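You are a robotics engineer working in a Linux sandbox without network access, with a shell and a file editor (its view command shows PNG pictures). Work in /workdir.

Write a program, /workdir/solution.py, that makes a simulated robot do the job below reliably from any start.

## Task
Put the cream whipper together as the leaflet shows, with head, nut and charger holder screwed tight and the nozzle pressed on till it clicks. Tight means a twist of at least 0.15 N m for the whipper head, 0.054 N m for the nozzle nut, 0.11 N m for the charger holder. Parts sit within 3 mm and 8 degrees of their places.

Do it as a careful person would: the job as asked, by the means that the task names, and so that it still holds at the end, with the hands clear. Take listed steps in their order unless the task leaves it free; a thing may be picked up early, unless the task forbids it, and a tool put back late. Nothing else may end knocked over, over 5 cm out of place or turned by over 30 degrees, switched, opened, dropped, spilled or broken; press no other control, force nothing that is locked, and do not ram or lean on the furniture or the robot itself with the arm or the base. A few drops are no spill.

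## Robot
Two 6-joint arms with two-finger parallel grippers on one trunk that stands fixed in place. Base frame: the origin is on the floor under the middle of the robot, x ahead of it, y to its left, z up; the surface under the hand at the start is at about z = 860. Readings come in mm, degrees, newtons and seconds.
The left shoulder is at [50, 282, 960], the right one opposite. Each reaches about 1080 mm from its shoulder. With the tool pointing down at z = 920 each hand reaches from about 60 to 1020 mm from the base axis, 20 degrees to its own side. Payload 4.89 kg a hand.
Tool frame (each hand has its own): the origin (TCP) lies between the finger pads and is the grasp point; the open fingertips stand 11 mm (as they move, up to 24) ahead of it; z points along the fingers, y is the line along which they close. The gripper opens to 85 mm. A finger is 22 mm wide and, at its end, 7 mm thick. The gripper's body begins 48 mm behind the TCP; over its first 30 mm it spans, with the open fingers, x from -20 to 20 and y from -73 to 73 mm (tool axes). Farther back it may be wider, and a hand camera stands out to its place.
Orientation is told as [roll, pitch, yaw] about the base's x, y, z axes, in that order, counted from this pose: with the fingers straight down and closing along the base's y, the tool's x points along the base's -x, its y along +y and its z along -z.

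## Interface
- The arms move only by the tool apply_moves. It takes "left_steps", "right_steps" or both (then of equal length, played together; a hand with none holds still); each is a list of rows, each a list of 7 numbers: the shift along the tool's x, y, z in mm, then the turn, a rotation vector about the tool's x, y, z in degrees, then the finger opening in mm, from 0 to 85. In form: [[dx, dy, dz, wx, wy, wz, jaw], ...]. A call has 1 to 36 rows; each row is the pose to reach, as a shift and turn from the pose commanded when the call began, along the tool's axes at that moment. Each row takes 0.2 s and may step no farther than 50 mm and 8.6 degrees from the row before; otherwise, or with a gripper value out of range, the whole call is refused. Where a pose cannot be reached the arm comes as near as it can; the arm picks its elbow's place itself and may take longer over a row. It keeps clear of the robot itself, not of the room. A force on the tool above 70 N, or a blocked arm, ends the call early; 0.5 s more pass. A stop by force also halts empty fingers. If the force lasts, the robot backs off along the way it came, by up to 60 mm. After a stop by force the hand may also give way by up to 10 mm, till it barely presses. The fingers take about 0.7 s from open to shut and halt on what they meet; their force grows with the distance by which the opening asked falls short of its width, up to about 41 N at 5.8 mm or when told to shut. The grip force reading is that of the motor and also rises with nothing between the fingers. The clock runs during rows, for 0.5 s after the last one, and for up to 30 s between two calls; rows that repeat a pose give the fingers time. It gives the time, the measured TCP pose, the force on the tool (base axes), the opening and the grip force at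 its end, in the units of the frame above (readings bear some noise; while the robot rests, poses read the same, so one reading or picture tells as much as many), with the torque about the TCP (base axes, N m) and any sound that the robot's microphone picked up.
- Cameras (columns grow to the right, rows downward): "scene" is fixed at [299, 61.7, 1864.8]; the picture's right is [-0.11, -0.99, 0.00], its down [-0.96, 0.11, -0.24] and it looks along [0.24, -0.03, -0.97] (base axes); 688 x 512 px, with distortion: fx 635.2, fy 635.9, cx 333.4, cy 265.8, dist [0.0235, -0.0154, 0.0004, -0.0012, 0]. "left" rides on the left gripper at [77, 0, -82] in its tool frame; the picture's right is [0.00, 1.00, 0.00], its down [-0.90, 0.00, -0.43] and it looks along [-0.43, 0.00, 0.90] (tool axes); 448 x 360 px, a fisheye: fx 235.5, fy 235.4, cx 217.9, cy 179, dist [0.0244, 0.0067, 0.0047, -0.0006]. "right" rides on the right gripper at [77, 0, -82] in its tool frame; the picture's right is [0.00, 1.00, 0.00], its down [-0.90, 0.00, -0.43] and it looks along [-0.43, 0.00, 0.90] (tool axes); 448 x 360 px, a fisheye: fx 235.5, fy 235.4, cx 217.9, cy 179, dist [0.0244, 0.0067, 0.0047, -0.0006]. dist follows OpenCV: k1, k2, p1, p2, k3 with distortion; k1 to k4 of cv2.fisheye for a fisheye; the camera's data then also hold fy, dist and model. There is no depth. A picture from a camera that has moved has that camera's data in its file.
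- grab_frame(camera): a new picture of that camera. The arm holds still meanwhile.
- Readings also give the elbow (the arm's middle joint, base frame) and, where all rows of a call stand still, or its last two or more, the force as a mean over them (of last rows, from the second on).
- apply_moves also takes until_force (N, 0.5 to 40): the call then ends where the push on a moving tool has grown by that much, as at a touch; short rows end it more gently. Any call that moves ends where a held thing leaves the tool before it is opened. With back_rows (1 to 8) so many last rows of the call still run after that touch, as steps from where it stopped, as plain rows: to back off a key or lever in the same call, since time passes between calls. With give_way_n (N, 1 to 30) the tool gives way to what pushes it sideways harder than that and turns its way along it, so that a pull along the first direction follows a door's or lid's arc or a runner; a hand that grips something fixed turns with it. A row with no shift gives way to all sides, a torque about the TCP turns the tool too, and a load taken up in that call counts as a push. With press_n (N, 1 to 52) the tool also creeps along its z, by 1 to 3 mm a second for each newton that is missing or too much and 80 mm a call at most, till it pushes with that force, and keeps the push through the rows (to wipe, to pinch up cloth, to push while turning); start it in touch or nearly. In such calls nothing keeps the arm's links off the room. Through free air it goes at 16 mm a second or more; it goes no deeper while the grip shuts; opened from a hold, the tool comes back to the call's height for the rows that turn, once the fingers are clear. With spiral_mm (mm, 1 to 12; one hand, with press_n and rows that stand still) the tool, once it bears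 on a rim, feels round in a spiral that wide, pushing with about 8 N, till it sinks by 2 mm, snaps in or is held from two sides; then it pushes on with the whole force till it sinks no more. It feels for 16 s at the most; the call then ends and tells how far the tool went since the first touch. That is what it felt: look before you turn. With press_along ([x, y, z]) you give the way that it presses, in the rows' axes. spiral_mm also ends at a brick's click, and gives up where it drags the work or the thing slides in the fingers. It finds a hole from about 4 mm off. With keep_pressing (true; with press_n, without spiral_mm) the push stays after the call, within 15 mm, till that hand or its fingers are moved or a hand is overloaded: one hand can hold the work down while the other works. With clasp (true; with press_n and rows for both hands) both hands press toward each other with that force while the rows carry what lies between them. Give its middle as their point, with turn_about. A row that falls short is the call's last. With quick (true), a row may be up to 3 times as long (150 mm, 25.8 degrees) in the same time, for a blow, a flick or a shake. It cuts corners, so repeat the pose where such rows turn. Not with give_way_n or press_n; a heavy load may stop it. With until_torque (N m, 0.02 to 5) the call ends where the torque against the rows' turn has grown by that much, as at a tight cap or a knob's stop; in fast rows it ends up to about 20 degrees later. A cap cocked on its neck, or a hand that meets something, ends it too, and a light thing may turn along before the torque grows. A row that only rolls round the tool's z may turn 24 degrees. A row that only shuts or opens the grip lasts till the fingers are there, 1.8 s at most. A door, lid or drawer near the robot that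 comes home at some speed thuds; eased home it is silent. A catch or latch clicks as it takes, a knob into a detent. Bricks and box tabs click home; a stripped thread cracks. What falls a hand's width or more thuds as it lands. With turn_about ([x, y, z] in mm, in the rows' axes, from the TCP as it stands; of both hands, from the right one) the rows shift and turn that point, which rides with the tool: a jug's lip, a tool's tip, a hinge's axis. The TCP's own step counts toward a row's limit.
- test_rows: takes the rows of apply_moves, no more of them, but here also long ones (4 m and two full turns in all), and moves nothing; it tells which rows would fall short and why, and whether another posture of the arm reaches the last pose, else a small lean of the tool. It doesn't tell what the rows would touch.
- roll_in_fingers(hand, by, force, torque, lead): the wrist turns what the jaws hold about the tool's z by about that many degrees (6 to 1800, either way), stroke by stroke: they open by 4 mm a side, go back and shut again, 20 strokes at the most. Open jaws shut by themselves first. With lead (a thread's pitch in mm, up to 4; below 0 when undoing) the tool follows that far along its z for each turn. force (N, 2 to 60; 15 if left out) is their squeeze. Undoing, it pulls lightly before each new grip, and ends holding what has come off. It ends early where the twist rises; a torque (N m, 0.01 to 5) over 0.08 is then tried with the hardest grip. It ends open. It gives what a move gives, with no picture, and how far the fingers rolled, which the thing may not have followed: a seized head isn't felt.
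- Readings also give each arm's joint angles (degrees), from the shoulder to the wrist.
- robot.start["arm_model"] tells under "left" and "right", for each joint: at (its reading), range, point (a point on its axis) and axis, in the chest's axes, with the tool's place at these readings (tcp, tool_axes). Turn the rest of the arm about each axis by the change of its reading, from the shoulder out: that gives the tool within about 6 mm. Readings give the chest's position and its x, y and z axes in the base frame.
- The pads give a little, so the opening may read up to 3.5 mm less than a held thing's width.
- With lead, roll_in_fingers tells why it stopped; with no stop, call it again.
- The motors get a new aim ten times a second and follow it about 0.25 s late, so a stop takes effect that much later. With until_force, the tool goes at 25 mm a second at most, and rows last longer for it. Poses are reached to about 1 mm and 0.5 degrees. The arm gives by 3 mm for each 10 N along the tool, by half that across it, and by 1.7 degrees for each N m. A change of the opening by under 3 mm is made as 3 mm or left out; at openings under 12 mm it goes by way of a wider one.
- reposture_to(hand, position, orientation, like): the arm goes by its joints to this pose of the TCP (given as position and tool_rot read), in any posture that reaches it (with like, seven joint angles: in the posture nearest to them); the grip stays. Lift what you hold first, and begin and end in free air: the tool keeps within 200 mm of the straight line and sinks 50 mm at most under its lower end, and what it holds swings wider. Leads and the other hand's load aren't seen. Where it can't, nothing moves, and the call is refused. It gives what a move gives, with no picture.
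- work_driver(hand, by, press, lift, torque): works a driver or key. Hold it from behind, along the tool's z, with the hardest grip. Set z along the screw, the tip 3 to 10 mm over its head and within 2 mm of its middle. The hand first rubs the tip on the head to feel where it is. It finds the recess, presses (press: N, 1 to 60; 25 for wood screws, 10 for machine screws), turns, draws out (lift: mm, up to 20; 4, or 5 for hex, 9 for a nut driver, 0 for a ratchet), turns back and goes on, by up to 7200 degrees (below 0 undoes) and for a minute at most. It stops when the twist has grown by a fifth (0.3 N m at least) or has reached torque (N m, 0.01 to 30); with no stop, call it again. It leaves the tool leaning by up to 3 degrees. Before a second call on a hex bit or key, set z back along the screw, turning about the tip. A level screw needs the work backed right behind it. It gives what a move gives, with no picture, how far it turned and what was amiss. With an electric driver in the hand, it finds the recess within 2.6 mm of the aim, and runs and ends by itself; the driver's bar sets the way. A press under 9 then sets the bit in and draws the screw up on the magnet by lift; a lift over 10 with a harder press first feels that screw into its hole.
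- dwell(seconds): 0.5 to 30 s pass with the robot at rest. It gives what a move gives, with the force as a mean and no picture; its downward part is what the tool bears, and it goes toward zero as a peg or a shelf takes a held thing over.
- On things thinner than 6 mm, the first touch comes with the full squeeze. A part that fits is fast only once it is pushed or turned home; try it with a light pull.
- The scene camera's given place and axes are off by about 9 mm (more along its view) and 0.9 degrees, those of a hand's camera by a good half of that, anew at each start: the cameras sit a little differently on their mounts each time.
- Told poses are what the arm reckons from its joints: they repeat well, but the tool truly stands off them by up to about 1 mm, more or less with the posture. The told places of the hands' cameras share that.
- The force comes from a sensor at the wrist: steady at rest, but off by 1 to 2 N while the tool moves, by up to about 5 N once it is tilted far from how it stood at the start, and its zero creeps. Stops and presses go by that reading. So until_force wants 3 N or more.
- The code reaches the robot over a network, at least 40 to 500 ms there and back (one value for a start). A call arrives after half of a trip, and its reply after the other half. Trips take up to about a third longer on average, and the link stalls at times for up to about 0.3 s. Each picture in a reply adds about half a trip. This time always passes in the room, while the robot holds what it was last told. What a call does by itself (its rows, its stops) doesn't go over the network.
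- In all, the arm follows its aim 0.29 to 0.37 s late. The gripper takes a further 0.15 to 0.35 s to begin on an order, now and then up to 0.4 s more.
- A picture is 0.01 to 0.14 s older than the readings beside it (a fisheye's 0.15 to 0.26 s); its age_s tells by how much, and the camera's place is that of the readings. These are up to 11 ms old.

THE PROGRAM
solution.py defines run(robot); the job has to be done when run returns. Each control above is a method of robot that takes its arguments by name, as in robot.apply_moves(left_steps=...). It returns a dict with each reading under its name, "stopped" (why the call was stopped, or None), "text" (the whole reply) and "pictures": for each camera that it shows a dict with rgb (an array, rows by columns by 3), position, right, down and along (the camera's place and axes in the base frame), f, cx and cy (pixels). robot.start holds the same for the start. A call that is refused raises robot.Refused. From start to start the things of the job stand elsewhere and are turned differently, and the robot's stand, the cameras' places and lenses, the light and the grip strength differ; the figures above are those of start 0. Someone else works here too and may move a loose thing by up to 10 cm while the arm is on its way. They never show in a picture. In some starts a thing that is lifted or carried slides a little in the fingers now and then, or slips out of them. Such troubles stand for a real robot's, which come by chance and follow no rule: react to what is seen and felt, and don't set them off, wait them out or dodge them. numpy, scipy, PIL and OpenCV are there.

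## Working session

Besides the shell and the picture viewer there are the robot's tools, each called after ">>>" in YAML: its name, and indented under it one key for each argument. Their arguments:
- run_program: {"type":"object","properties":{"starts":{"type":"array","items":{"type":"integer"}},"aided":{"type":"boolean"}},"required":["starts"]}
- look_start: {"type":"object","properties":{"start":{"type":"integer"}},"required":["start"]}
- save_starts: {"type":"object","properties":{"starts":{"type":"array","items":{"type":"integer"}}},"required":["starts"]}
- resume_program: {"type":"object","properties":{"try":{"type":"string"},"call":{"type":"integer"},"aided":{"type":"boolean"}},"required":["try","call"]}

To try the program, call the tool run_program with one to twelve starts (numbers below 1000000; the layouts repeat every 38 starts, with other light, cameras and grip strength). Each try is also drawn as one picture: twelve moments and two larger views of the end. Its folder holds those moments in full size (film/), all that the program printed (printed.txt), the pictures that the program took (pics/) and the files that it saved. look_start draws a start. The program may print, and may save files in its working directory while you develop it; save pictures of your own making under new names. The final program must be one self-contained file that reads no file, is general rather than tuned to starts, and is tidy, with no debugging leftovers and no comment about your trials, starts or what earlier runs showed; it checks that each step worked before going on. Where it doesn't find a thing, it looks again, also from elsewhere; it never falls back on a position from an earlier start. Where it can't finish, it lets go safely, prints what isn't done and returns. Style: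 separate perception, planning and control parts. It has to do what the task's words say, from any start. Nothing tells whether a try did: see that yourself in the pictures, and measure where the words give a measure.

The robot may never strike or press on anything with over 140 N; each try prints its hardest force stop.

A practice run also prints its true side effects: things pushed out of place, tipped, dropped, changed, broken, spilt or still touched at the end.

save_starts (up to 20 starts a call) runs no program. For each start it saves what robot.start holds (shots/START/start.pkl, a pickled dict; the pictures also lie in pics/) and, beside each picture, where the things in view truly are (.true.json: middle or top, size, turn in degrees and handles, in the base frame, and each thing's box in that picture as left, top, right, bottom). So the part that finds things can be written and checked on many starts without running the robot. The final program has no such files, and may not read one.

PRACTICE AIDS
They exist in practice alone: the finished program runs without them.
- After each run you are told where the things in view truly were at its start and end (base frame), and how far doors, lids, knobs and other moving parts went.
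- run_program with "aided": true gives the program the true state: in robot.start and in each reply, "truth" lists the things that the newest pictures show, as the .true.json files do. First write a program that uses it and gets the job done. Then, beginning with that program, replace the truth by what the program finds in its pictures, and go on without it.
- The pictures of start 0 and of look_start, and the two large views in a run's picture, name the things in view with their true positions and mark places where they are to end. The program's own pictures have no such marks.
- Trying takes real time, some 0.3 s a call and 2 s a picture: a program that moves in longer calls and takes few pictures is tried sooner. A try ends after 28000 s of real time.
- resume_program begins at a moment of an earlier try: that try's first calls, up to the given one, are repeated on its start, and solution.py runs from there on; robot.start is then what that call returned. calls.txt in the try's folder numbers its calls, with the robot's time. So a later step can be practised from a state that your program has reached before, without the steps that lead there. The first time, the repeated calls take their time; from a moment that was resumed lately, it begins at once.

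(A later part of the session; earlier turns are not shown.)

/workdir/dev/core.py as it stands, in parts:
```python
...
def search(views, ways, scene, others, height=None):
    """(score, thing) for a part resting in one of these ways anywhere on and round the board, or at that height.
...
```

>>> run_program:
  starts: [34,37,72,75,32,35]
  aided: true

```text
start 34: the program ran to its end; ended at 1452 s after 666 calls; force stops 0; side effects: none; picture: runs/048_start34/film.png
truly, at the start (base frame, mm): whipper bottle middle [601.0, -271.0, 939.0], turned 93.0 degrees; measuring tube middle [484.0, -283.0, 898.0], turned 179.0 degrees; head gasket middle [573.0, 33.0, 892.0], turned -102.0 degrees; gas charger middle [590.0, -439.0, 904.0], turned 77.0 degrees; whipper head middle [628.0, -73.0, 894.0], turned 157.0 degrees; nozzle nut middle [404.0, -394.0, 881.0], turned 160.0 degrees; piping nozzle middle [512.0, -35.0, 880.0], turned 107.0 degrees; charger holder middle [485.0, -148.0, 886.0], turned -138.0 degrees; dairy board middle [575.0, -193.0, 875.0], turned -102.0 degrees
truly, at the end (base frame, mm): whipper bottle middle [603.0, -272.0, 939.0], turned 64.0 degrees; gas charger middle [617.0, -270.0, 1059.0], turned 103.0 degrees; whipper head middle [602.0, -264.0, 1019.0], turned 9.0 degrees; nozzle nut middle [587.0, -275.0, 1040.0], turned -108.0 degrees; piping nozzle middle [587.0, -275.0, 1062.0], turned 41.0 degrees; charger holder middle [617.0, -270.0, 1065.0], turned 3.0 degrees; raclette cheese slice middle [627.0, 410.0, 868.0]
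nut: the nut is no longer where it was
nut: the nut has slipped out
nut: the nut has slipped out
holder: the holder has slipped out
holder: the holder has slipped out
The whipper is put together.
END 666 1452.4 holder

start 37: the program ran to its end; ended at 1167 s after 504 calls; force stops 0; side effects: none; picture: runs/048_start37/film.png
truly, at the start (base frame, mm): whipper bottle middle [522.0, 49.0, 939.0], turned 161.0 degrees; measuring tube middle [503.0, -111.0, 898.0], turned 13.0 degrees; head gasket middle [427.0, 195.0, 892.0], turned -101.0 degrees; gas charger middle [453.0, 111.0, 904.0], turned 31.0 degrees; whipper head middle [336.0, 75.0, 894.0], turned -12.0 degrees; nozzle nut middle [522.0, -12.0, 881.0], turned 93.0 degrees; piping nozzle middle [309.0, -127.0, 880.0], turned 147.0 degrees; charger holder middle [305.0, -60.0, 886.0], turned -44.0 degrees; juice glass middle [680.0, 216.0, 903.0], turned 79.0 degrees; juice glass middle [699.0, 314.0, 903.0], turned 79.0 degrees; dairy board middle [435.0, -30.0, 875.0], turned -101.0 degrees; raclette cheese slice middle [554.0, 577.0, 868.0]; raclette cheese slice middle [479.0, 591.0, 868.0]; leaflet middle [679.0, -59.0, 993.0], turned -101.0 degrees; cheese plate middle [517.0, 584.0, 864.0], turned 79.0 degrees; raclette pan middle [655.0, 528.0, 871.0], turned -11.0 degrees
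truly, at the end (base frame, mm): whipper bottle middle [522.0, 50.0, 939.0], turned 151.0 degrees; whipper head middle [521.0, 42.0, 1019.0], turned 179.0 degrees; nozzle nut middle [539.0, 50.0, 1040.0], turned 144.0 degrees; piping nozzle middle [539.0, 50.0, 1062.0], turned 64.0 degrees; charger holder middle [508.0, 51.0, 1065.0], turned -18.0 degrees; raclette cheese slice middle [479.0, 591.0, 868.0]; walnut middle [553.0, -425.0, 880.0], turned 101.0 degrees; walnut middle [558.0, -387.0, 880.0], turned 86.0 degrees; hazelnut cup middle [530.0, -615.0, 898.0], turned -131.0 degrees; cheese plate middle [517.0, 584.0, 864.0], turned 79.0 degrees; walnut middle [562.0, -348.0, 879.0], turned 132.0 degrees; walnut middle [585.0, -431.0, 879.0], turned 95.0 degrees; raclette cheese slice middle [554.0, 577.0, 868.0]; walnut middle [593.0, -394.0, 879.0], turned 122.0 degrees; nut tray middle [602.0, -391.0, 875.0], turned 79.0 degrees; walnut middle [613.0, -352.0, 880.0], turned 111.0 degrees
truly, parts that move: fondue fork drawer slides from 0 (shut) to 361 (open) mm: 0 at the start, 0 to 0 on the way, 0 at the end; linen drawer slides from 0 (shut) to 361 (open) mm: 0 at the start, 0 to 0 on the way, 0 at the end
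The whipper is put together.
END 504 1166.8 holder

start 72: the program ran to its end; ended at 1266 s after 557 calls; force stops 0; side effects: none; picture: runs/048_start72/film.png
truly, at the start (base frame, mm): whipper bottle middle [601.0, -271.0, 939.0], turned 93.0 degrees; measuring tube middle [484.0, -283.0, 898.0], turned 179.0 degrees; head gasket middle [573.0, 33.0, 892.0], turned -102.0 degrees; gas charger middle [590.0, -439.0, 904.0], turned 77.0 degrees; whipper head middle [628.0, -73.0, 894.0], turned 157.0 degrees; nozzle nut middle [404.0, -394.0, 881.0], turned 160.0 degrees; piping nozzle middle [512.0, -35.0, 880.0], turned 107.0 degrees; charger holder middle [485.0, -148.0, 886.0], turned -138.0 degrees; walnut middle [687.0, -530.0, 879.0], turned 131.0 degrees; walnut middle [682.0, -569.0, 880.0], turned 84.0 degrees; walnut middle [676.0, -608.0, 880.0], turned 100.0 degrees; walnut middle [738.0, -536.0, 880.0], turned 109.0 degrees; walnut middle [717.0, -577.0, 879.0], turned 120.0 degrees; walnut middle [708.0, -614.0, 879.0], turned 93.0 degrees; nut tray middle [726.0, -574.0, 875.0], turned 78.0 degrees; dairy board middle [575.0, -193.0, 875.0], turned -102.0 degrees
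truly, at the end (base frame, mm): whipper bottle middle [628.0, -242.0, 939.0], turned 90.0 degrees; gas charger middle [590.0, -439.0, 904.0], turned 77.0 degrees; whipper head middle [623.0, -236.0, 1019.0], turned 38.0 degrees; nozzle nut middle [637.0, -265.0, 1036.0], turned -69.0 degrees; piping nozzle middle [514.0, -34.0, 880.0], turned 22.0 degrees; charger holder middle [482.0, -148.0, 886.0], turned -178.0 degrees; raclette cheese slice middle [627.0, 410.0, 868.0]
CORNERED nut
nut: the nut has slipped out
nut: the nut has slipped out
nut: the nut has slipped out
nut: the jaws did not close on the nut as they should
nut: the nut is not on the whipper
nut: the nut is not on the whipper
nut: the nut is not on the whipper
nut: the nut is not on the whipper
nut: the nut is not on the whipper
nut: the nut is not on the whipper
nut: the nut is not on the whipper
nut: the nut is not on the whipper
Stopped: the nut could not be fitted. Not fitted: nut, nozzle, charger, holder.
END 557 1266.4 head

start 75: the program ran to its end; ended at 1269 s after 496 calls; force stops 0; side effects: none; picture: runs/048_start75/film.png
truly, at the start (base frame, mm): whipper bottle middle [522.0, 49.0, 939.0], turned 161.0 degrees; measuring tube middle [503.0, -111.0, 898.0], turned 13.0 degrees; head gasket middle [427.0, 195.0, 892.0], turned -101.0 degrees; gas charger middle [453.0, 111.0, 904.0], turned 31.0 degrees; whipper head middle [336.0, 75.0, 894.0], turned -12.0 degrees; nozzle nut middle [522.0, -12.0, 881.0], turned 93.0 degrees; piping nozzle middle [309.0, -127.0, 880.0], turned 147.0 degrees; charger holder middle [305.0, -60.0, 886.0], turned -44.0 degrees; dairy board middle [435.0, -30.0, 875.0], turned -101.0 degrees; leaflet middle [679.0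, -59.0, 993.0], turned -101.0 degrees; juice glass middle [699.0, 314.0, 903.0], turned 79.0 degrees; juice glass middle [680.0, 216.0, 903.0], turned 79.0 degrees
truly, at the end (base frame, mm): whipper bottle middle [542.0, 150.0, 939.0], turned 159.0 degrees; whipper head middle [544.0, 142.0, 1019.0], turned -169.0 degrees; nozzle nut middle [559.0, 154.0, 1040.0], turned -25.0 degrees; piping nozzle middle [558.0, 154.0, 1062.0], turned -77.0 degrees; charger holder middle [528.0, 148.0, 1065.0], turned 42.0 degrees; walnut middle [553.0, -425.0, 880.0], turned 101.0 degrees; raclette cheese slice middle [479.0, 591.0, 868.0]; walnut middle [558.0, -387.0, 880.0], turned 86.0 degrees; hazelnut cup middle [530.0, -615.0, 898.0], turned -131.0 degrees; walnut middle [562.0, -348.0, 879.0], turned 132.0 degrees; cheese plate middle [517.0, 584.0, 864.0], turned 79.0 degrees; walnut middle [585.0, -431.0, 879.0], turned 95.0 degrees; walnut middle [593.0, -394.0, 879.0], turned 122.0 degrees; raclette cheese slice middle [554.0, 577.0, 868.0]; nut tray middle [602.0, -391.0, 875.0], turned 79.0 degrees; walnut middle [613.0, -352.0, 880.0], turned 111.0 degrees
truly, parts that move: fondue fork drawer slides from 0 (shut) to 361 (open) mm: 0 at the start, 0 to 0 on the way, 0 at the end; linen drawer slides from 0 (shut) to 361 (open) mm: 0 at the start, 0 to 0 on the way, 0 at the end
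CORNERED head
CORNERED nut
The whipper is put together.
END 496 1268.9 holder

start 32: the program ran to its end; ended at 1498 s after 700 calls; force stops 0; side effects: none; picture: runs/048_start32/film.png
truly, at the start (base frame, mm): whipper bottle middle [459.0, -36.0, 939.0], turned 137.0 degrees; measuring tube middle [366.0, 11.0, 898.0], turned 2.0 degrees; head gasket middle [399.0, 213.0, 892.0], turned -89.0 degrees; gas charger middle [543.0, -232.0, 904.0], turned -68.0 degrees; whipper head middle [522.0, 185.0, 894.0], turned -103.0 degrees; nozzle nut middle [333.0, -87.0, 881.0], turned 24.0 degrees; piping nozzle middle [430.0, -241.0, 880.0], turned 93.0 degrees; charger holder middle [384.0, -220.0, 886.0], turned 3.0 degrees; juice glass middle [637.0, 269.0, 903.0], turned 91.0 degrees; dairy board middle [454.0, -6.0, 875.0], turned -89.0 degrees; leaflet middle [696.0, 0.0, 993.0], turned -89.0 degrees; juice glass middle [635.0, 368.0, 903.0], turned 91.0 degrees
truly, at the end (base frame, mm): whipper bottle middle [485.0, -13.0, 939.0], turned 134.0 degrees; gas charger middle [494.0, -2.0, 1059.0], turned -27.0 degrees; whipper head middle [479.0, -8.0, 1019.0], turned 51.0 degrees; nozzle nut middle [474.0, -26.0, 1040.0], turned -64.0 degrees; piping nozzle middle [474.0, -26.0, 1062.0], turned -65.0 degrees; charger holder middle [494.0, -2.0, 1065.0], turned 179.0 degrees; raclette cheese slice middle [361.0, 592.0, 868.0]; cheese plate middle [399.0, 593.0, 864.0], turned 91.0 degrees; raclette cheese slice middle [437.0, 594.0, 868.0]; raclette pan middle [546.0, 568.0, 871.0], turned 1.0 degrees; juice glass middle [635.0, 368.0, 903.0], turned 91.0 degrees
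CORNERED head
nut: the nut has slipped out
nut: the nut has slipped out
CORNERED holder
holder: the holder has slipped out
holder: the holder has slipped out
holder: the holder has slipped out
The whipper is put together.
END 700 1498.1 holder

start 35: the program ran to its end; ended at 1290 s after 512 calls; force stops 0; side effects: none; picture: runs/048_start35/film.png
truly, at the start (base frame, mm): whipper bottle middle [467.0, -178.0, 939.0], turned -30.0 degrees; measuring tube middle [542.0, 104.0, 898.0], turned -77.0 degrees; head gasket middle [416.0, 110.0, 892.0], turned -99.0 degrees; gas charger middle [462.0, -402.0, 904.0], turned -9.0 degrees; whipper head middle [353.0, -9.0, 894.0], turned 39.0 degrees; nozzle nut middle [359.0, -305.0, 881.0], turned -13.0 degrees; piping nozzle middle [328.0, -371.0, 880.0], turned -79.0 degrees; charger holder middle [275.0, -302.0, 886.0], turned 104.0 degrees; dairy board middle [432.0, -115.0, 875.0], turned -99.0 degrees; leaflet middle [671.0, -152.0, 993.0], turned -99.0 degrees; juice glass middle [661.0, 123.0, 903.0], turned 81.0 degrees; walnut middle [565.0, -445.0, 879.0], turned 134.0 degrees; walnut middle [562.0, -484.0, 880.0], turned 88.0 degrees; walnut middle [616.0, -448.0, 880.0], turned 113.0 degrees; juice glass middle [676.0, 222.0, 903.0], turned 81.0 degrees; walnut middle [598.0, -490.0, 879.0], turned 124.0 degrees
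truly, at the end (base frame, mm): whipper bottle middle [536.0, -87.0, 939.0], turned -33.0 degrees; measuring tube middle [536.0, -88.0, 991.0], turned -86.0 degrees; head gasket middle [536.0, -86.0, 1011.0], turned -142.0 degrees; gas charger middle [527.0, -97.0, 1059.0], turned 64.0 degrees; whipper head middle [542.0, -92.0, 1019.0], turned -132.0 degrees; nozzle nut middle [548.0, -74.0, 1040.0], turned 69.0 degrees; piping nozzle middle [548.0, -74.0, 1062.0], turned -2.0 degrees; charger holder middle [527.0, -97.0, 1065.0], turned 152.0 degrees; raclette cheese slice middle [446.0, 490.0, 868.0]; cheese plate middle [483.0, 484.0, 864.0], turned 81.0 degrees; raclette cheese slice middle [521.0, 478.0, 868.0]; walnut middle [562.0, -484.0, 880.0], turned 88.0 degrees; walnut middle [565.0, -445.0, 879.0], turned 134.0 degrees; walnut middle [560.0, -523.0, 880.0], turned 104.0 degrees; walnut middle [598.0, -490.0, 879.0], turned 124.0 degrees; walnut middle [592.0, -528.0, 879.0], turned 97.0 degrees
truly, parts that move: fondue warmer heat dial turns from 0 (shut) to 90 (open) degrees: 0 at the start, 0 to 0 on the way, 0 at the end
CORNERED nut
CORNERED nozzle
The whipper is put together.
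END 512 1289.9 holder
```

```bash
cd /workdir; cat dev/lg.sh; grep -n "nut" runs/048_start72/log.txt | cut -c1-200 | sed -n 1,120p
```

```text
#!/bin/bash
# lg.sh run from to : compact log between call numbers
awk -v a=$2 -v b=$3 '{n=substr($1,2)+0; if(n>=a&&n<=b) print}' /workdir/runs/$1/log.txt | grep -v -E "${4:-zzzz}" | sed -E 's/ +/ /g; s/ \([0-9.]+s\)//' | cut -c1-190
17:[31 56] search 12 0.68 nut [ 415.8 -399.3  881.3] az161 | true d[ 0.3 -1.2] z[872.0, 891.0] tilt90 (2.2s)
22:[31 56] > handle nut
23:[31 56] plan_handling nut right merit 5.7 [ 404.1 -395.1  897.2] yaw-19 ax[ 0.  0. -1.] -> [ 466.7 -412.5  897.2] yaw123 ax[ 0.  0. -1.] (0.2s)
25:[39 105] recognise [35, 37, 39] 0.37 nut [ 407.7 -393.6  872. ] yaw0 tilt0.0 | true d[3.7 0.4] z[872.0, 891.0] tilt90 (0.1s)
26:[39 105] recognise [35, 37, 39] 0.55 nut [ 415.6 -398.2  881.3] az160 | true d[0.1 0. ] z[872.0, 891.0] tilt90 (0.8s)
27:[39 105] plan_handling nut right merit 5.7 [ 403.9 -393.9  897.2] yaw-20 ax[ 0.  0. -1.] -> [ 466.7 -412.5  897.2] yaw123 ax[ 0.  0. -1.] (0.2s)
29:[42 112] track [42] 0.55 nut [ 415.3 -398.6  881.3] az156 | true d[0.1 0.4] z[872.0, 891.0] tilt90 (0.0s)
36:[49 129]    TRUTH nozzle nut [467.0, -413.0, 881.0] -> [470.0, -411.0, 881.0] tilt 90
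147:[179 406] > fit nut
148:[179 406] > make_room nut
163:[186 425] > handle nut
164:[186 425] plan_handling nut right merit 13.8 [ 472.7 -421.8  899.3] yaw123 ax[-0.27  0.42 -0.87] -> [ 502.2 -407.4  895. ] yaw-90 ax[-0.    0.87 -0.5 ] (0.2s)
166:[195 445] recognise [191, 193, 195] 0.39 nut [ 466.7 -407.7  872. ] yaw0 tilt0.0 | true d[-3.3  3.3] z[868.0, 893.0] tilt90 (0.0s)
167:[195 445] recognise [191, 193, 195] 0.52 nut [ 463.6 -400.4  881.3] az-59 | true d[-0.2  0.1] z[868.0, 893.0] tilt90 (0.6s)
168:[195 445] plan_handling nut right merit 13.8 [ 475.3 -420.2  899.5] yaw121 ax[-0.25  0.43 -0.87] -> [ 502.1 -407.4  895. ] yaw-90 ax[ 0.    0.87 -0.5 ] (0.2s)
170:[199 457] track [199] 0.53 nut [ 463.1 -401.5  881.3] az-56 | true d[-0.2 -0.7] z[868.0, 893.0] tilt90 (0.0s)
176:[207 477] > handle nut
177:[207 477] plan_handling nut right merit 16.3 [ 502.  -389.   901.3] yaw140 ax[ 0.  0. -1.] -> None (0.5s)
180:[216 496] recognise [214, 216] 0.56 nut [ 501.9 -388.2  872. ] yaw0 tilt0.0 | true d[-0.1 -0.2] z[872.0, 897.0] tilt0 (0.0s)
181:[216 496] recognise [214, 216] 0.40 nut [ 506.5 -381.3  881.3] az-116 | true d[-0.8 -4.3] z[872.0, 897.0] tilt0 (0.4s)
182:[216 496] plan_handling nut right merit 16.3 [ 501.9 -388.2  901.4] yaw140 ax[ 0.  0. -1.] -> None (0.5s)
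184:[219 505] track [219] 0.63 nut [ 502.2 -388.6  872. ] yaw0 tilt0.0 | true d[ 0.2 -0.6] z[872.0, 897.0] tilt0 (0.0s)
187:[222 511] > insert nut
191:[223 514] !! in insert the nut has slipped out
198:[240 539] search 6 0.67 nut [ 518.  -381.   881.3] az-81 | true d[-0.1 -0.1] z[868.0, 893.0] tilt90 (1.1s)
199:[240 539] > handle nut
200:[240 539] plan_handling nut right merit 5.6 [ 519.9 -393.3  897.2] yaw-81 ax[ 0.  0. -1.] -> [ 502.2 -389.   897.2] yaw78 ax[ 0.  0. -1.] (0.4s)
202:[247 564] recognise [243, 245, 247] 0.42 nut [ 519.2 -388.9  872. ] yaw0 tilt0.0 | true d[-0.8  4.1] z[868.0, 893.0] tilt90 (0.0s)
203:[247 564] recognise [243, 245, 247] 0.53 nut [ 517.8 -381.   881.3] az-81 | true d[-0.2 -0.1] z[868.0, 893.0] tilt90 (0.6s)
204:[247 564] plan_handling nut right merit 5.6 [ 519.8 -393.3  897.2] yaw-81 ax[ 0.  0. -1.] -> [ 502.2 -389.   897.2] yaw78 ax[ 0.  0. -1.] (0.2s)
206:[250 574] track [250] 0.54 nut [ 517.8 -380.3  881.3] az-80 | true d[-0.   0.6] z[868.0, 893.0] tilt90 (0.0s)
212:[258 593] > handle nut
213:[258 593] plan_handling nut right merit 14.0 [ 504.6 -379.2  899.3] yaw-102 ax[-0.1  -0.49 -0.87] -> [ 502.1 -407.4  895. ] yaw-90 ax[ 0.    0.87 -0.5 ] (0.2s)
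215:[265 606] recognise [261, 263, 265] 0.38 nut [ 500.8 -393.   872. ] yaw0 tilt0.0 | true d[-1.2 -4. ] z[868.0, 893.0] tilt90 (0.0s)
216:[265 606] recognise [261, 263, 265] 0.54 nut [ 499.4 -401.6  881.3] az79 | true d[-0.2 -0.5] z[868.0, 893.0] tilt90 (0.6s)
217:[265 606] plan_handling nut right merit 14.0 [ 503.8 -379.   899.5] yaw-101 ax[-0.09 -0.49 -0.87] -> [ 502.1 -407.4  895. ] yaw-90 ax[ 0.    0.87 -0.5 ] (0.2s)
219:[268 611] track [268] 0.59 nut [ 499.6 -401.   881.3] az76 | true d[ 0.5 -0.1] z[868.0, 893.0] tilt90 (0.0s)
224:[272 619] !! in set_down the nut has slipped out
225:[272 619] !! in handle the nut has slipped out
232:[288 642] search 6 0.69 nut [ 454.5 -375.5  881.3] az42 | true d[ 0.5 -0.3] z[868.0, 893.0] tilt90 (3.0s)
233:[288 642] > handle nut
234:[288 642] plan_handling nut right merit 12.3 [ 471.5 -360.1  899.5] yaw-138 ax[-0.37 -0.34 -0.87] -> [ 483.7 -371.2  895. ] yaw-75 ax[-0.22  0.84 -0.5 ] (0.2s)
236:[295 666] recognise [291, 293, 295] 0.41 nut [ 459.3 -368.2  872. ] yaw0 tilt0.0 | true d[-3.7 -1.2] z[868.0, 893.0] tilt90 (0.1s)
237:[295 666] recognise [291, 293, 295] 0.58 nut [ 453.9 -374.9  881.3] az42 | true d[-0.   0.3] z[868.0, 893.0] tilt90 (0.6s)
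238:[295 666] plan_handling nut right merit 12.4 [ 471.  -359.5  899.5] yaw-138 ax[-0.37 -0.33 -0.87] -> [ 483.7 -371.2  895. ] yaw-75 ax[-0.22  0.84 -0.5 ] (0.2s)
240:[298 677] track [298] 0.53 nut [ 454.6 -375.3  881.3] az43 | true d[0.6 0. ] z[868.0, 893.0] tilt90 (0.0s)
245:[302 686] !! in set_down the nut has slipped out
246:[302 686] !! in handle the nut has slipped out
253:[318 709] search 6 0.77 nut [ 452.5 -367.4  872. ] yaw0 tilt0.0 | true d[ 0.5 -0.4] z[872.0, 897.0] tilt0 (0.9s)
254:[318 709] > handle nut
255:[318 709] plan_handling nut right merit 16.1 [ 452.5 -367.4  901.4] yaw140 ax[ 0.  0. -1.] -> None (0.4s)
258:[327 735] recognise [325, 327] 0.55 nut [ 451.8 -367.2  872. ] yaw0 tilt0.0 | true d[-0.2 -0.2] z[872.0, 897.0] tilt0 (0.0s)
259:[327 735] recognise [325, 327] 0.36 nut [ 455.8 -375.2  881.3] az109 | true d[-0.3  3.3] z[872.0, 897.0] tilt0 (0.4s)
260:[327 735] plan_handling nut right merit 16.1 [ 451.8 -367.2  901.4] yaw140 ax[ 0.  0. -1.] -> None (0.4s)
262:[330 744] track [330] 0.60 nut [ 452.  -368.6  872. ] yaw0 tilt0.0 | true d[ 0.  -1.6] z[872.0, 897.0] tilt0 (0.0s)
265:[333 750] > insert nut
275:[341 771] > secure nut
285:[344 780]    TRUTH nozzle nut [616.0, -252.0, 1055.0] -> [633.0, -258.0, 1036.0] tilt 90
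296:[362 827]    TRUTH nozzle nut [633.0, -258.0, 1036.0] -> [637.0, -265.0, 1036.0] tilt 90
298:[362 827] !! in secure the jaws did not close on the nut as they should
301:[366 837] > finish nut
304:[372 851] > touch_top nut
307:[377 864] !! in finish the nut is not on the whipper
314:[392 885] search 6 0.27 nut [ 678.9 -364.6  869.3] az-10 | true d[  54.  -101.8] z[1023.0, 1048.0] tilt90 (4.3s)
315:[392 885] > finish nut
318:[397 910] > touch_top nut
321:[402 922] !! in finish the nut is not on the whipper
328:[418 944] search 6 0.28 nut [ 669.9 -409.   881.3] az86 | true d[  33.8 -131.8] z[1023.0, 1048.0] tilt90 (4.7s)
329:[418 944] > finish nut
332:[423 966] > touch_top nut
335:[428 979] !! in finish the nut is not on the whipper
342:[443 1000] search 6 0.24 nut [ 677.5 -368.6  881.3] az80 | true d[ 42.5 -91.5] z[1023.0, 1048.0] tilt90 (4.5s)
343:[443 1000] > finish nut
346:[448 1022] > touch_top nut
349:[453 1035] !! in finish the nut is not on the whipper
356:[468 1056] search 6 0.25 nut [ 678.8 -364.   869.3] az-12 | true d[  53.7 -101.6] z[1023.0, 1048.0] tilt90 (4.3s)
357:[468 1056] > finish nut
360:[473 1080] > touch_top nut
363:[478 1093] !! in finish the nut is not on the whipper
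370:[494 1115] search 6 0.28 nut [ 680.4 -374.9  881.3] az-122 | true d[  36.9 -120.3] z[1023.0, 1048.0] tilt90 (4.1s)
371:[494 1115] > finish nut
374:[499 1135] > touch_top nut
377:[504 1148] !! in finish the nut is not on the whipper
384:[520 1170] search 6 0.25 nut [ 677.4 -368.6  881.3] az81 | true d[ 42.4 -91.5] z[1023.0, 1048.0] tilt90 (4.3s)
385:[520 1170] > finish nut
388:[525 1191] > touch_top nut
391:[530 1204] !! in finish the nut is not on the whipper
398:[545 1226] search 6 0.27 nut [ 679.2 -362.3  869.3] az-14 | true d[  54.1 -100.2] z[1023.0, 1048.0] tilt90 (4.3s)
399:[545 1226] > finish nut
402:[550 1249] > touch_top nut
405:[555 1262] !! in finish the nut is not on the whipper
```

View /workdir/runs/048_start72/film.png

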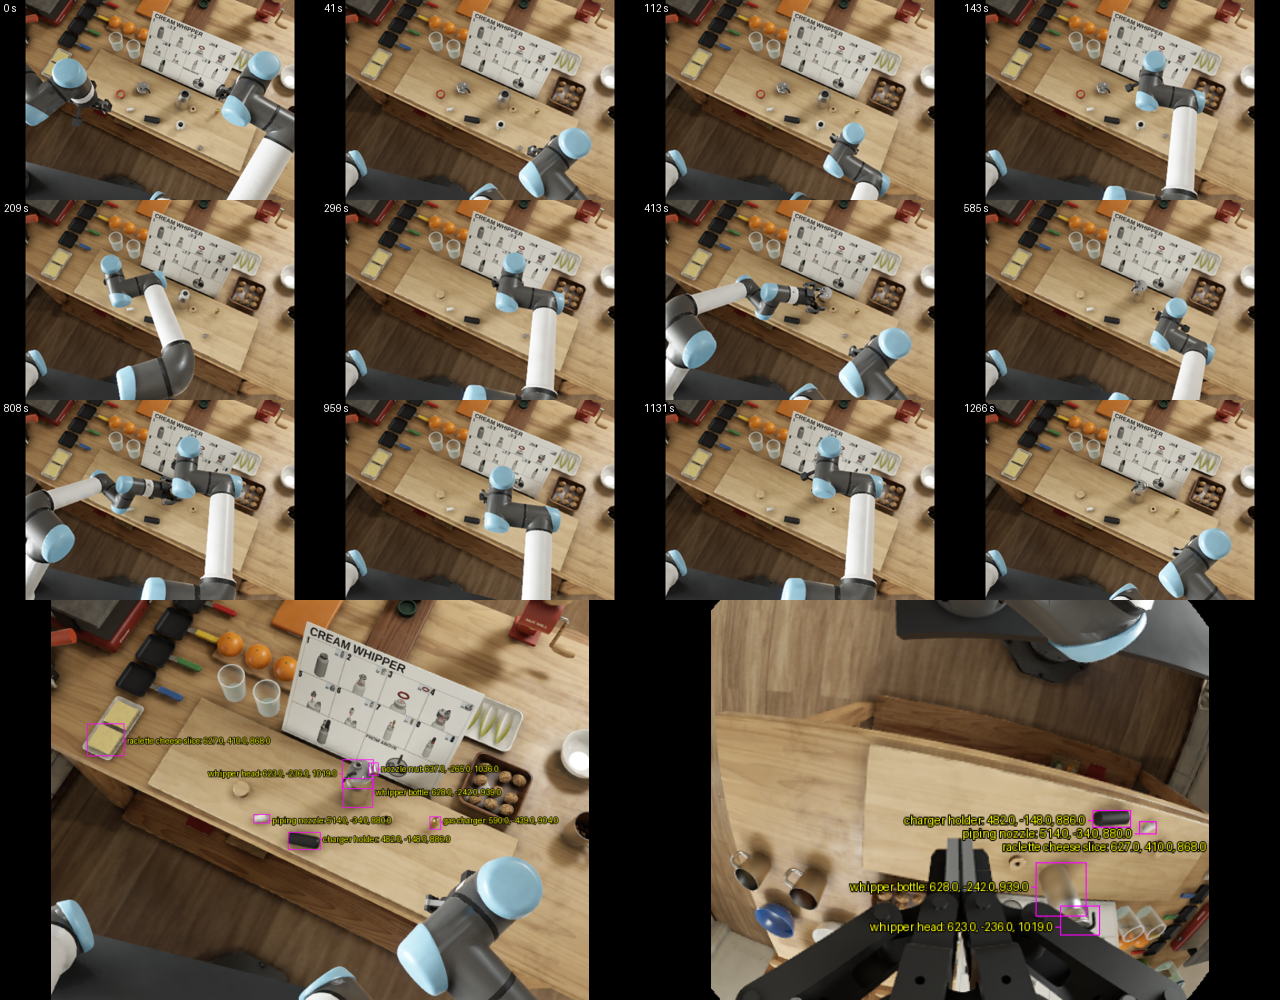

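```bash
cd /workdir && dev/lg.sh 048_start72 318 366 'recognise|plan_handl'; grep -h -A0 "= land" runs/04[1-8]_start*/log.txt | wc -l; python3 - <<'E'
import glob,re
for f in sorted(glob.glob('/workdir/runs/0[34]*_start*/log.txt')):
    if int(f.split('/')[-2][:3])<38: continue
    cur=None; L=[]
    for l in open(f):
        m=re.search(r'> (\w+) ?(\w*)',l)
        if m and l.split('] ')[1].startswith('>'):
            if cur=='nut' and L and (len(L)>1 or abs(L[0])>1.2): print(f.split('/')[-2],cur,L)
            cur=m.group(2) if m.group(1)=='insert' else None; L=[]
        m=re.search(r'= land (\S+)',l)
        if m: L.append(float(m.group(1)))
E
```

```text
[318 709] find_whipper 6 0.15 head [ 629.4 -243.6 997. ] yaw56 tilt0.0 | true d[-0.1 -3.1] z[997.0, 1041.0] tilt0
[318 709] search 6 0.84 holder [ 481.8 -109.8 886.2] az-88 | true d[0.9 0.7] z[869.0, 903.0] tilt90
[318 709] search 6 0.86 charger [ 590.2 -439.4 872. ] yaw0 tilt0.0 | true d[ 0.2 -0.4] z[872.0, 937.0] tilt0
[318 709] search 6 0.80 nozzle [507.5 -14.6 880.6] az-68 | true d[0.5 2. ] z[870.0, 890.0] tilt90
[318 709] search 6 0.77 nut [ 452.5 -367.4 872. ] yaw0 tilt0.0 | true d[ 0.5 -0.4] z[872.0, 897.0] tilt0
[318 709] > handle nut
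[319 721] mv r 1 [503.5, -241.1, 1104.6] -12.0 F [-1.0, -0.1, 0.7] Tz 0.01 w 70.5 
[323 727] find_whipper [321, 323] 0.64 head [ 628.4 -242.6 997. ] yaw39 tilt0.0 | true d[ 0.4 -0.4] z[997.0, 1041.0] tilt0
[328 738] mv r 1 [452.4, -366.9, 931.6] -59.8 F [-0.3, 0.4, 0.8] Tz 0.0 w 29.7 
[330 744] track [330] 0.60 nut [ 452. -368.6 872. ] yaw0 tilt0.0 | true d[ 0. -1.6] z[872.0, 897.0] tilt0
[331 747] mv r 10 until_for=6 [452.2, -367.6, 901.1] 140.1 F [0.3, 0.5, 0.6] Tz -0.01 w 29.7 
[332 748] mv r 1 [452.2, -367.6, 901.1] 140.1 F [0.0, 0.6, 0.9] Tz 0.0 w 17.6 
[333 750] > insert nut
[333 750] plan_insertion [ 616.5 -252.7 1056.1] yaw170 ax[-0. -0. -1.]
[333 750] plan_ascent [ 561.4 -125.7 926.1] yaw170 ax[-0. -0. -1.]
[336 760] track [336] 0.63 head [ 628.3 -242.4 997. ] yaw39 tilt0.0 | true d[ 0.2 -0.2] z[997.0, 1041.0] tilt0
[337 764] mv r 17 until_for=3.0 [616.7, -253.0, 1065.9] 170.0 F [-0.3, -0.1, 1.5] Tz -0.01 w 17.6 stopped in row 13 (right hand): the force on 
[337 764] = land 1.8
[339 767] mv r 12 until_for=3.0 [617.9, -252.9, 1066.0] 170.0 F [-0.1, 0.5, 1.0] Tz 0.0 w 17.6 stopped in row 8 (right hand): the force on t
[339 767] = land 1.9
[341 771] mv r 12 until_for=3.0 [616.5, -251.2, 1065.7] 170.5 F [0.0, 0.1, 1.7] Tz -0.01 w 17.6 stopped in row 8 (right hand): the force on t
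[341 771] = land 1.6
[341 771] > secure nut
[342 777] TRUTH whipper bottle [628.0, -242.0, 939.0] -> [630.0, -239.0, 941.0] tilt 3
[342 777] TRUTH measuring tube [629.0, -243.0, 991.0] -> [632.0, -238.0, 992.0] tilt 3
[342 777] TRUTH head gasket [629.0, -241.0, 1011.0] -> [633.0, -235.0, 1012.0] tilt 3
[342 777] TRUTH whipper head [623.0, -236.0, 1019.0] -> [628.0, -230.0, 1020.0] tilt 3
[342 777] mv r 29 press_n=5 until_tor=0.07 [616.3, -252.0, 1068.3] -163.7 F [-0.9, -1.2, 4.9] Tz -0.01 w 17.6 
[343 778] TRUTH whipper bottle [630.0, -239.0, 941.0] -> [627.0, -242.0, 940.0] tilt 0
[343 778] TRUTH measuring tube [632.0, -238.0, 992.0] -> [628.0, -243.0, 991.0] tilt 0
[343 778] TRUTH head gasket [633.0, -235.0, 1012.0] -> [628.0, -241.0, 1011.0] tilt 0
[343 778] TRUTH whipper head [628.0, -230.0, 1020.0] -> [622.0, -236.0, 1019.0] tilt 0
[344 780] TRUTH nozzle nut [616.0, -252.0, 1055.0] -> [633.0, -258.0, 1036.0] tilt 90
[344 780] mv r 1 [616.5, -252.1, 1069.2] -163.4 F [-0.1, 0.7, 0.6] Tz -0.03 w 28.9 
[346 783] plan_steadying left 24.9 [ 626.5 -236.8 945.5] yaw-72 ax[ 0.27 -0.82 -0.5 ]
[346 783] > steady
[350 801] mv l 14 until_for=8 [627.4, -236.1, 945.4] -71.6 F [3.7, -0.7, 5.6] Tz -0.41 w 85.3 
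[351 803] mv l 1 [627.3, -236.1, 945.5] -71.6 F [3.5, -1.0, 6.1] Tz -0.39 w 60.5 
[352 805] mv r 1 [329.8, -450.5, 1199.8] -0.1 F [0.5, 0.5, 0.4] Tz -0.03 w 70.5 
[357 813] find_whipper [355, 357] 0.58 head [ 628. -242.3 997. ] yaw37 tilt0.0 | true d[0.1 0.1] z[997.0, 1041.0] tilt0
[357 813] plan_regrip right 11.3 [ 615.2 -252. 1063.5] yaw126 ax[ 0. 0. -1.]
[359 817] mv r 1 [628.5, -242.7, 1098.8] -59.8 F [-0.4, 0.5, 0.0] Tz 0.01 w 29.2 
[361 826] mv r 10 until_for=6 [615.5, -251.8, 1064.5] 126.1 F [-0.6, 0.9, 3.5] Tz 0.0 w 29.7 
[362 827] TRUTH nozzle nut [633.0, -258.0, 1036.0] -> [637.0, -265.0, 1036.0] tilt 90
[362 827] mv r 1 [615.2, -251.7, 1063.4] 126.1 F [-0.3, 0.2, 1.0] Tz -0.01 w 0.0 
[362 827] !! in secure the jaws did not close on the nut as they should
[362 827] > free_hands
[365 835] mv l 1 [627.3, -236.1, 945.5] -71.6 F [4.0, -0.9, 6.0] Tz -0.46 w 85.3 
[366 837] > finish nut
915
038_start114 nut [2.2, 3.3, 3.3, 3.3, -0.7]
038_start115 nut [3.1, 4.1, 4.2, 4.1, -0.0]
038_start116 nut [3.7, 4.3, 0.0]
038_start119 nut [3.0, -0.2]
038_start121 nut [3.3, 4.0, 4.0, 4.0, 4.0, 0.3]
038_start123 nut [3.0, 4.0, 3.8, -0.2]
038_start49 nut [2.6, -0.2]
039_start124 nut [3.0, 3.8, 3.7, 3.6, -0.4]
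039_start128 nut [3.9, 3.8, 4.0, 2.9, -0.2]
039_start129 nut [3.1, 3.5, 3.7, 3.6, 3.8, -0.4]
039_start130 nut [4.4, 4.5, 4.3, 4.5, 0.6]
039_start133 nut [2.5, 4.0, 4.0, 4.2, 0.0]
039_start152 nut [3.0, 3.7, 3.6, 3.5, -0.3]
041_start165 nut [2.7, 3.9, 3.8, 3.2, 2.7, -0.3]
041_start166 nut [2.8, 3.7, 3.4, 0.0]
041_start167 nut [2.9, 3.7, 3.0, 3.0, 2.9, -0.3]
041_start168 nut [3.1, 3.0, 2.7, 2.8, -1.3]
041_start169 nut [3.9, 4.0, 3.8, 4.0, -0.0]
041_start171 nut [2.9, 3.3, 3.7, 4.1, 3.8, -0.1]
041_start190 nut [3.7, 3.8, 3.7, 3.7, -0.2]
041_start191 nut [3.5, 3.3, 4.0, 4.1, 4.2, 4.2, 0.1]
041_start192 nut [3.8, -0.2]
041_start193 nut [3.4, 4.1, 3.3, 3.4, 4.1, 4.2, 4.2, 4.5, 4.2, 4.4, 0.4]
043_start165 nut [3.1, 3.5, 3.7, 2.5, -0.5]
043_start194 nut [2.8, -0.1]
043_start200 nut [2.8, 3.8, 3.6, 3.8, 2.8, -0.1]
043_start203 nut [3.0, 3.5, 3.7, 3.9, -0.2]
048_start32 nut [3.1, 3.8, 3.6, 3.8, -0.1]
048_start34 nut [3.2, 3.7, 3.6, 3.1, 0.0]
048_start35 nut [-2.7]
048_start37 nut [3.6, -0.5]
048_start72 nut [1.8, 1.9, 1.6]
```

```bash
cd /workdir && cat > dev/landings.py <<'E'
import glob,re,collections,sys
R=collections.defaultdict(list)
for f in sorted(glob.glob('/workdir/runs/0*_start*/log.txt')):
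    if int(f.split('/')[-2][:3])<int(sys.argv[1]): continue
    cur=None; L=[]
    for l in open(f):
        m=re.search(r'\] > (\w+) ?(\w*)',l)
        if m:
            if cur and L: R[cur].append((f.split('/')[-2].replace('start',''),L))
            cur=m.group(2) if m.group(1)=='insert' else None; L=[]
        m=re.search(r'= land (\S+)',l)
        if m: L.append(float(m.group(1)))
for k,v in R.items():
    print(k,len(v),'single:',sorted(L[0] for _,L in v if len(L)==1))
    if k!='nut' or len(sys.argv)>2:
        for r,L in v:
            if len(L)>1: print('    ',r,L)
E
python3 dev/landings.py 38
```

```text
tube 54 single: [-1.2, -0.4, -0.3, -0.2, -0.2, -0.2, -0.2, -0.2, -0.1, -0.1, -0.1, -0.1, -0.1, -0.1, -0.1, -0.1, -0.1, 0.0, 0.0, -0.0, 0.0, 0.0, -0.0, 0.0, 0.0, -0.0, 0.0, 0.0, -0.0, -0.0, 0.0, 0.1, 0.1, 0.1, 0.1, 0.1, 0.1, 0.1, 0.1, 0.1, 0.1, 0.1, 0.1, 0.1, 0.1, 0.2, 0.2, 0.2, 0.2, 0.2, 0.2, 0.2, 0.3, 0.3]
head 54 single: [-0.3, -0.3, -0.2, -0.2, -0.2, -0.2, -0.2, -0.2, -0.2, -0.2, -0.1, -0.1, -0.1, -0.1, -0.1, -0.1, -0.1, -0.1, -0.0, -0.0, -0.0, 0.0, 0.0, 0.0, 0.0, 0.0, -0.0, 0.1, 0.1, 0.1, 0.1, 0.1, 0.1, 0.1, 0.1, 0.1, 0.1, 0.2, 0.2, 0.2, 0.2, 0.2, 0.2, 0.2, 0.3, 0.3, 0.3, 0.3, 0.3, 0.6, 0.7, 1.8, 3.9]
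     038_49 [30.1, 22.9]
nut 52 single: [-2.7, -0.6, -0.6, -0.5, -0.4, -0.4, -0.3, -0.3, -0.3, -0.2, -0.2, -0.1, -0.1, -0.1, -0.1, -0.1, 0.0, 0.0, 0.1, 0.2, 0.3]
nozzle 51 single: [-0.7, -0.6, -0.5, -0.4, -0.3, -0.3, -0.3, -0.2, -0.2, -0.2, -0.1, 0.0, 0.0, 0.0, 0.0, -0.0, 0.1, 0.1, 0.1, 0.3, 0.3, 0.3, 0.3, 0.4, 0.4, 0.4, 0.4, 0.4, 0.6, 0.6, 0.6, 0.6, 0.6, 0.7, 0.7, 0.7, 0.8, 0.8, 0.8, 0.8, 0.8, 0.9, 0.9, 0.9, 0.9, 1.0]
     039_133 [1.8, 1.9, 2.1, 2.2, 0.4]
     041_170 [2.0, 2.2, 2.1, 2.4, 0.4]
     043_194 [1.8, 1.4, 1.9, 2.9, 1.8]
     043_200 [2.0, 1.7, 1.8, 1.8, -0.3]
     048_37 [3.3, 1.5]
charger 52 single: [-0.4, -0.4, -0.4, -0.3, -0.3, -0.2, -0.2, -0.2, -0.2, -0.2, -0.2, -0.2, -0.2, -0.2, -0.2, -0.1, -0.1, -0.1, -0.1, -0.1, -0.1, -0.1, -0.1, -0.1, -0.0, -0.0, 0.0, -0.0, -0.0, -0.0, -0.0, 0.0, -0.0, 0.1, 0.1, 0.1, 0.1, 0.1, 0.1, 0.1, 0.1, 0.1, 0.1, 0.1, 0.2, 0.2, 0.2, 0.3, 0.5, 0.5, 5.5]
     038_88 [8.4, 8.5, 8.6, -2.0]
holder 62 single: [-0.4, 0.1, 0.2, 0.3, 0.3, 0.3, 0.4, 0.4, 0.4, 0.4, 0.5, 0.5, 0.5, 0.5, 0.5, 0.5, 0.5, 0.5, 0.5, 0.6, 0.6, 0.6, 0.6, 0.6, 0.6, 0.6, 0.6, 0.7, 0.7, 0.7, 0.7, 0.7, 0.7, 0.7, 0.7, 0.8, 0.8, 0.8, 0.8, 0.8, 0.8, 0.9, 0.9, 1.0, 1.0, 1.1, 1.1]
     038_123 [5.1, 0.5]
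     041_192 [59.1, 59.2, 59.2, 59.3, 59.3, 59.4, 59.1, 59.3, 59.4, 59.4, 59.2, 59.3, 59.3, 59.3, 59.2, 59.2]
     041_192 [59.1, 59.2, 59.4, 59.2, 59.2, 59.3, 59.2, 59.0, 59.1, 59.2, 59.3, 59.2, 59.2, 59.0, 59.2, 59.4]
     041_192 [59.1, 59.0, 59.0, 59.2, 58.8, 58.9, 59.1, 58.9, 59.0, 59.1, 59.0, 59.0, 58.8, 59.0, 59.0, 58.8]
     041_192 [59.3, 59.4, 59.1, 59.1, 59.1, 59.4, 59.1, 59.3, 59.1, 59.2, 59.3, 59.3, 59.2, 59.1, 59.2, 59.3]
     041_192 [59.2, 59.2, 59.3, 59.2, 59.2, 59.2, 59.2, 59.3, 59.1, 59.3, 59.2, 59.2, 59.2, 59.2, 59.1, 59.3]
     041_192 [59.3, 59.3, 59.3, 59.4, 59.1, 59.1, 59.2, 59.4, 59.3, 59.2, 59.3, 59.1, 59.3, 59.1, 59.0, 59.2]
     041_192 [59.2, 59.2, 59.3, 59.1, 59.2, 59.2, 59.3, 59.3, 59.2, 59.2, 59.2, 59.2, 59.2, 59.2, 59.1, 59.2]
     041_192 [58.9, 59.1, 59.0, 59.0, 59.0, 59.0, 59.1, 58.8, 59.0, 58.9, 58.9, 58.9, 59.0, 59.0, 58.9, 59.0]
     041_192 [59.1, 59.2, 59.2, 59.0, 59.1, 59.1, 59.2, 59.3, 59.1, 59.1, 59.0, 59.0, 59.1, 59.1, 58.9, 59.1]
     041_192 [59.2, 59.3, 59.3, 59.4, 59.1, 59.4, 59.2, 59.2, 59.3, 59.2, 59.1, 59.3, 59.2, 59.1, 59.1, 59.2]
     041_192 [59.1, 58.9, 59.2, 58.9, 59.0, 58.8, 59.2, 59.1, 58.9, 59.2, 59.2, 58.9, 59.0, 59.0, 59.0, 59.0]
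     041_192 [59.2, 59.0, 59.2, 59.2, 59.2, 59.2, 59.0, 59.1, 59.2, 59.2, 59.2, 59.2, 59.3, 59.1, 59.1, 59.0]
     048_37 [5.3, 5.2, 5.2, 5.3, 0.7]
     048_75 [5.3, 0.8]
```

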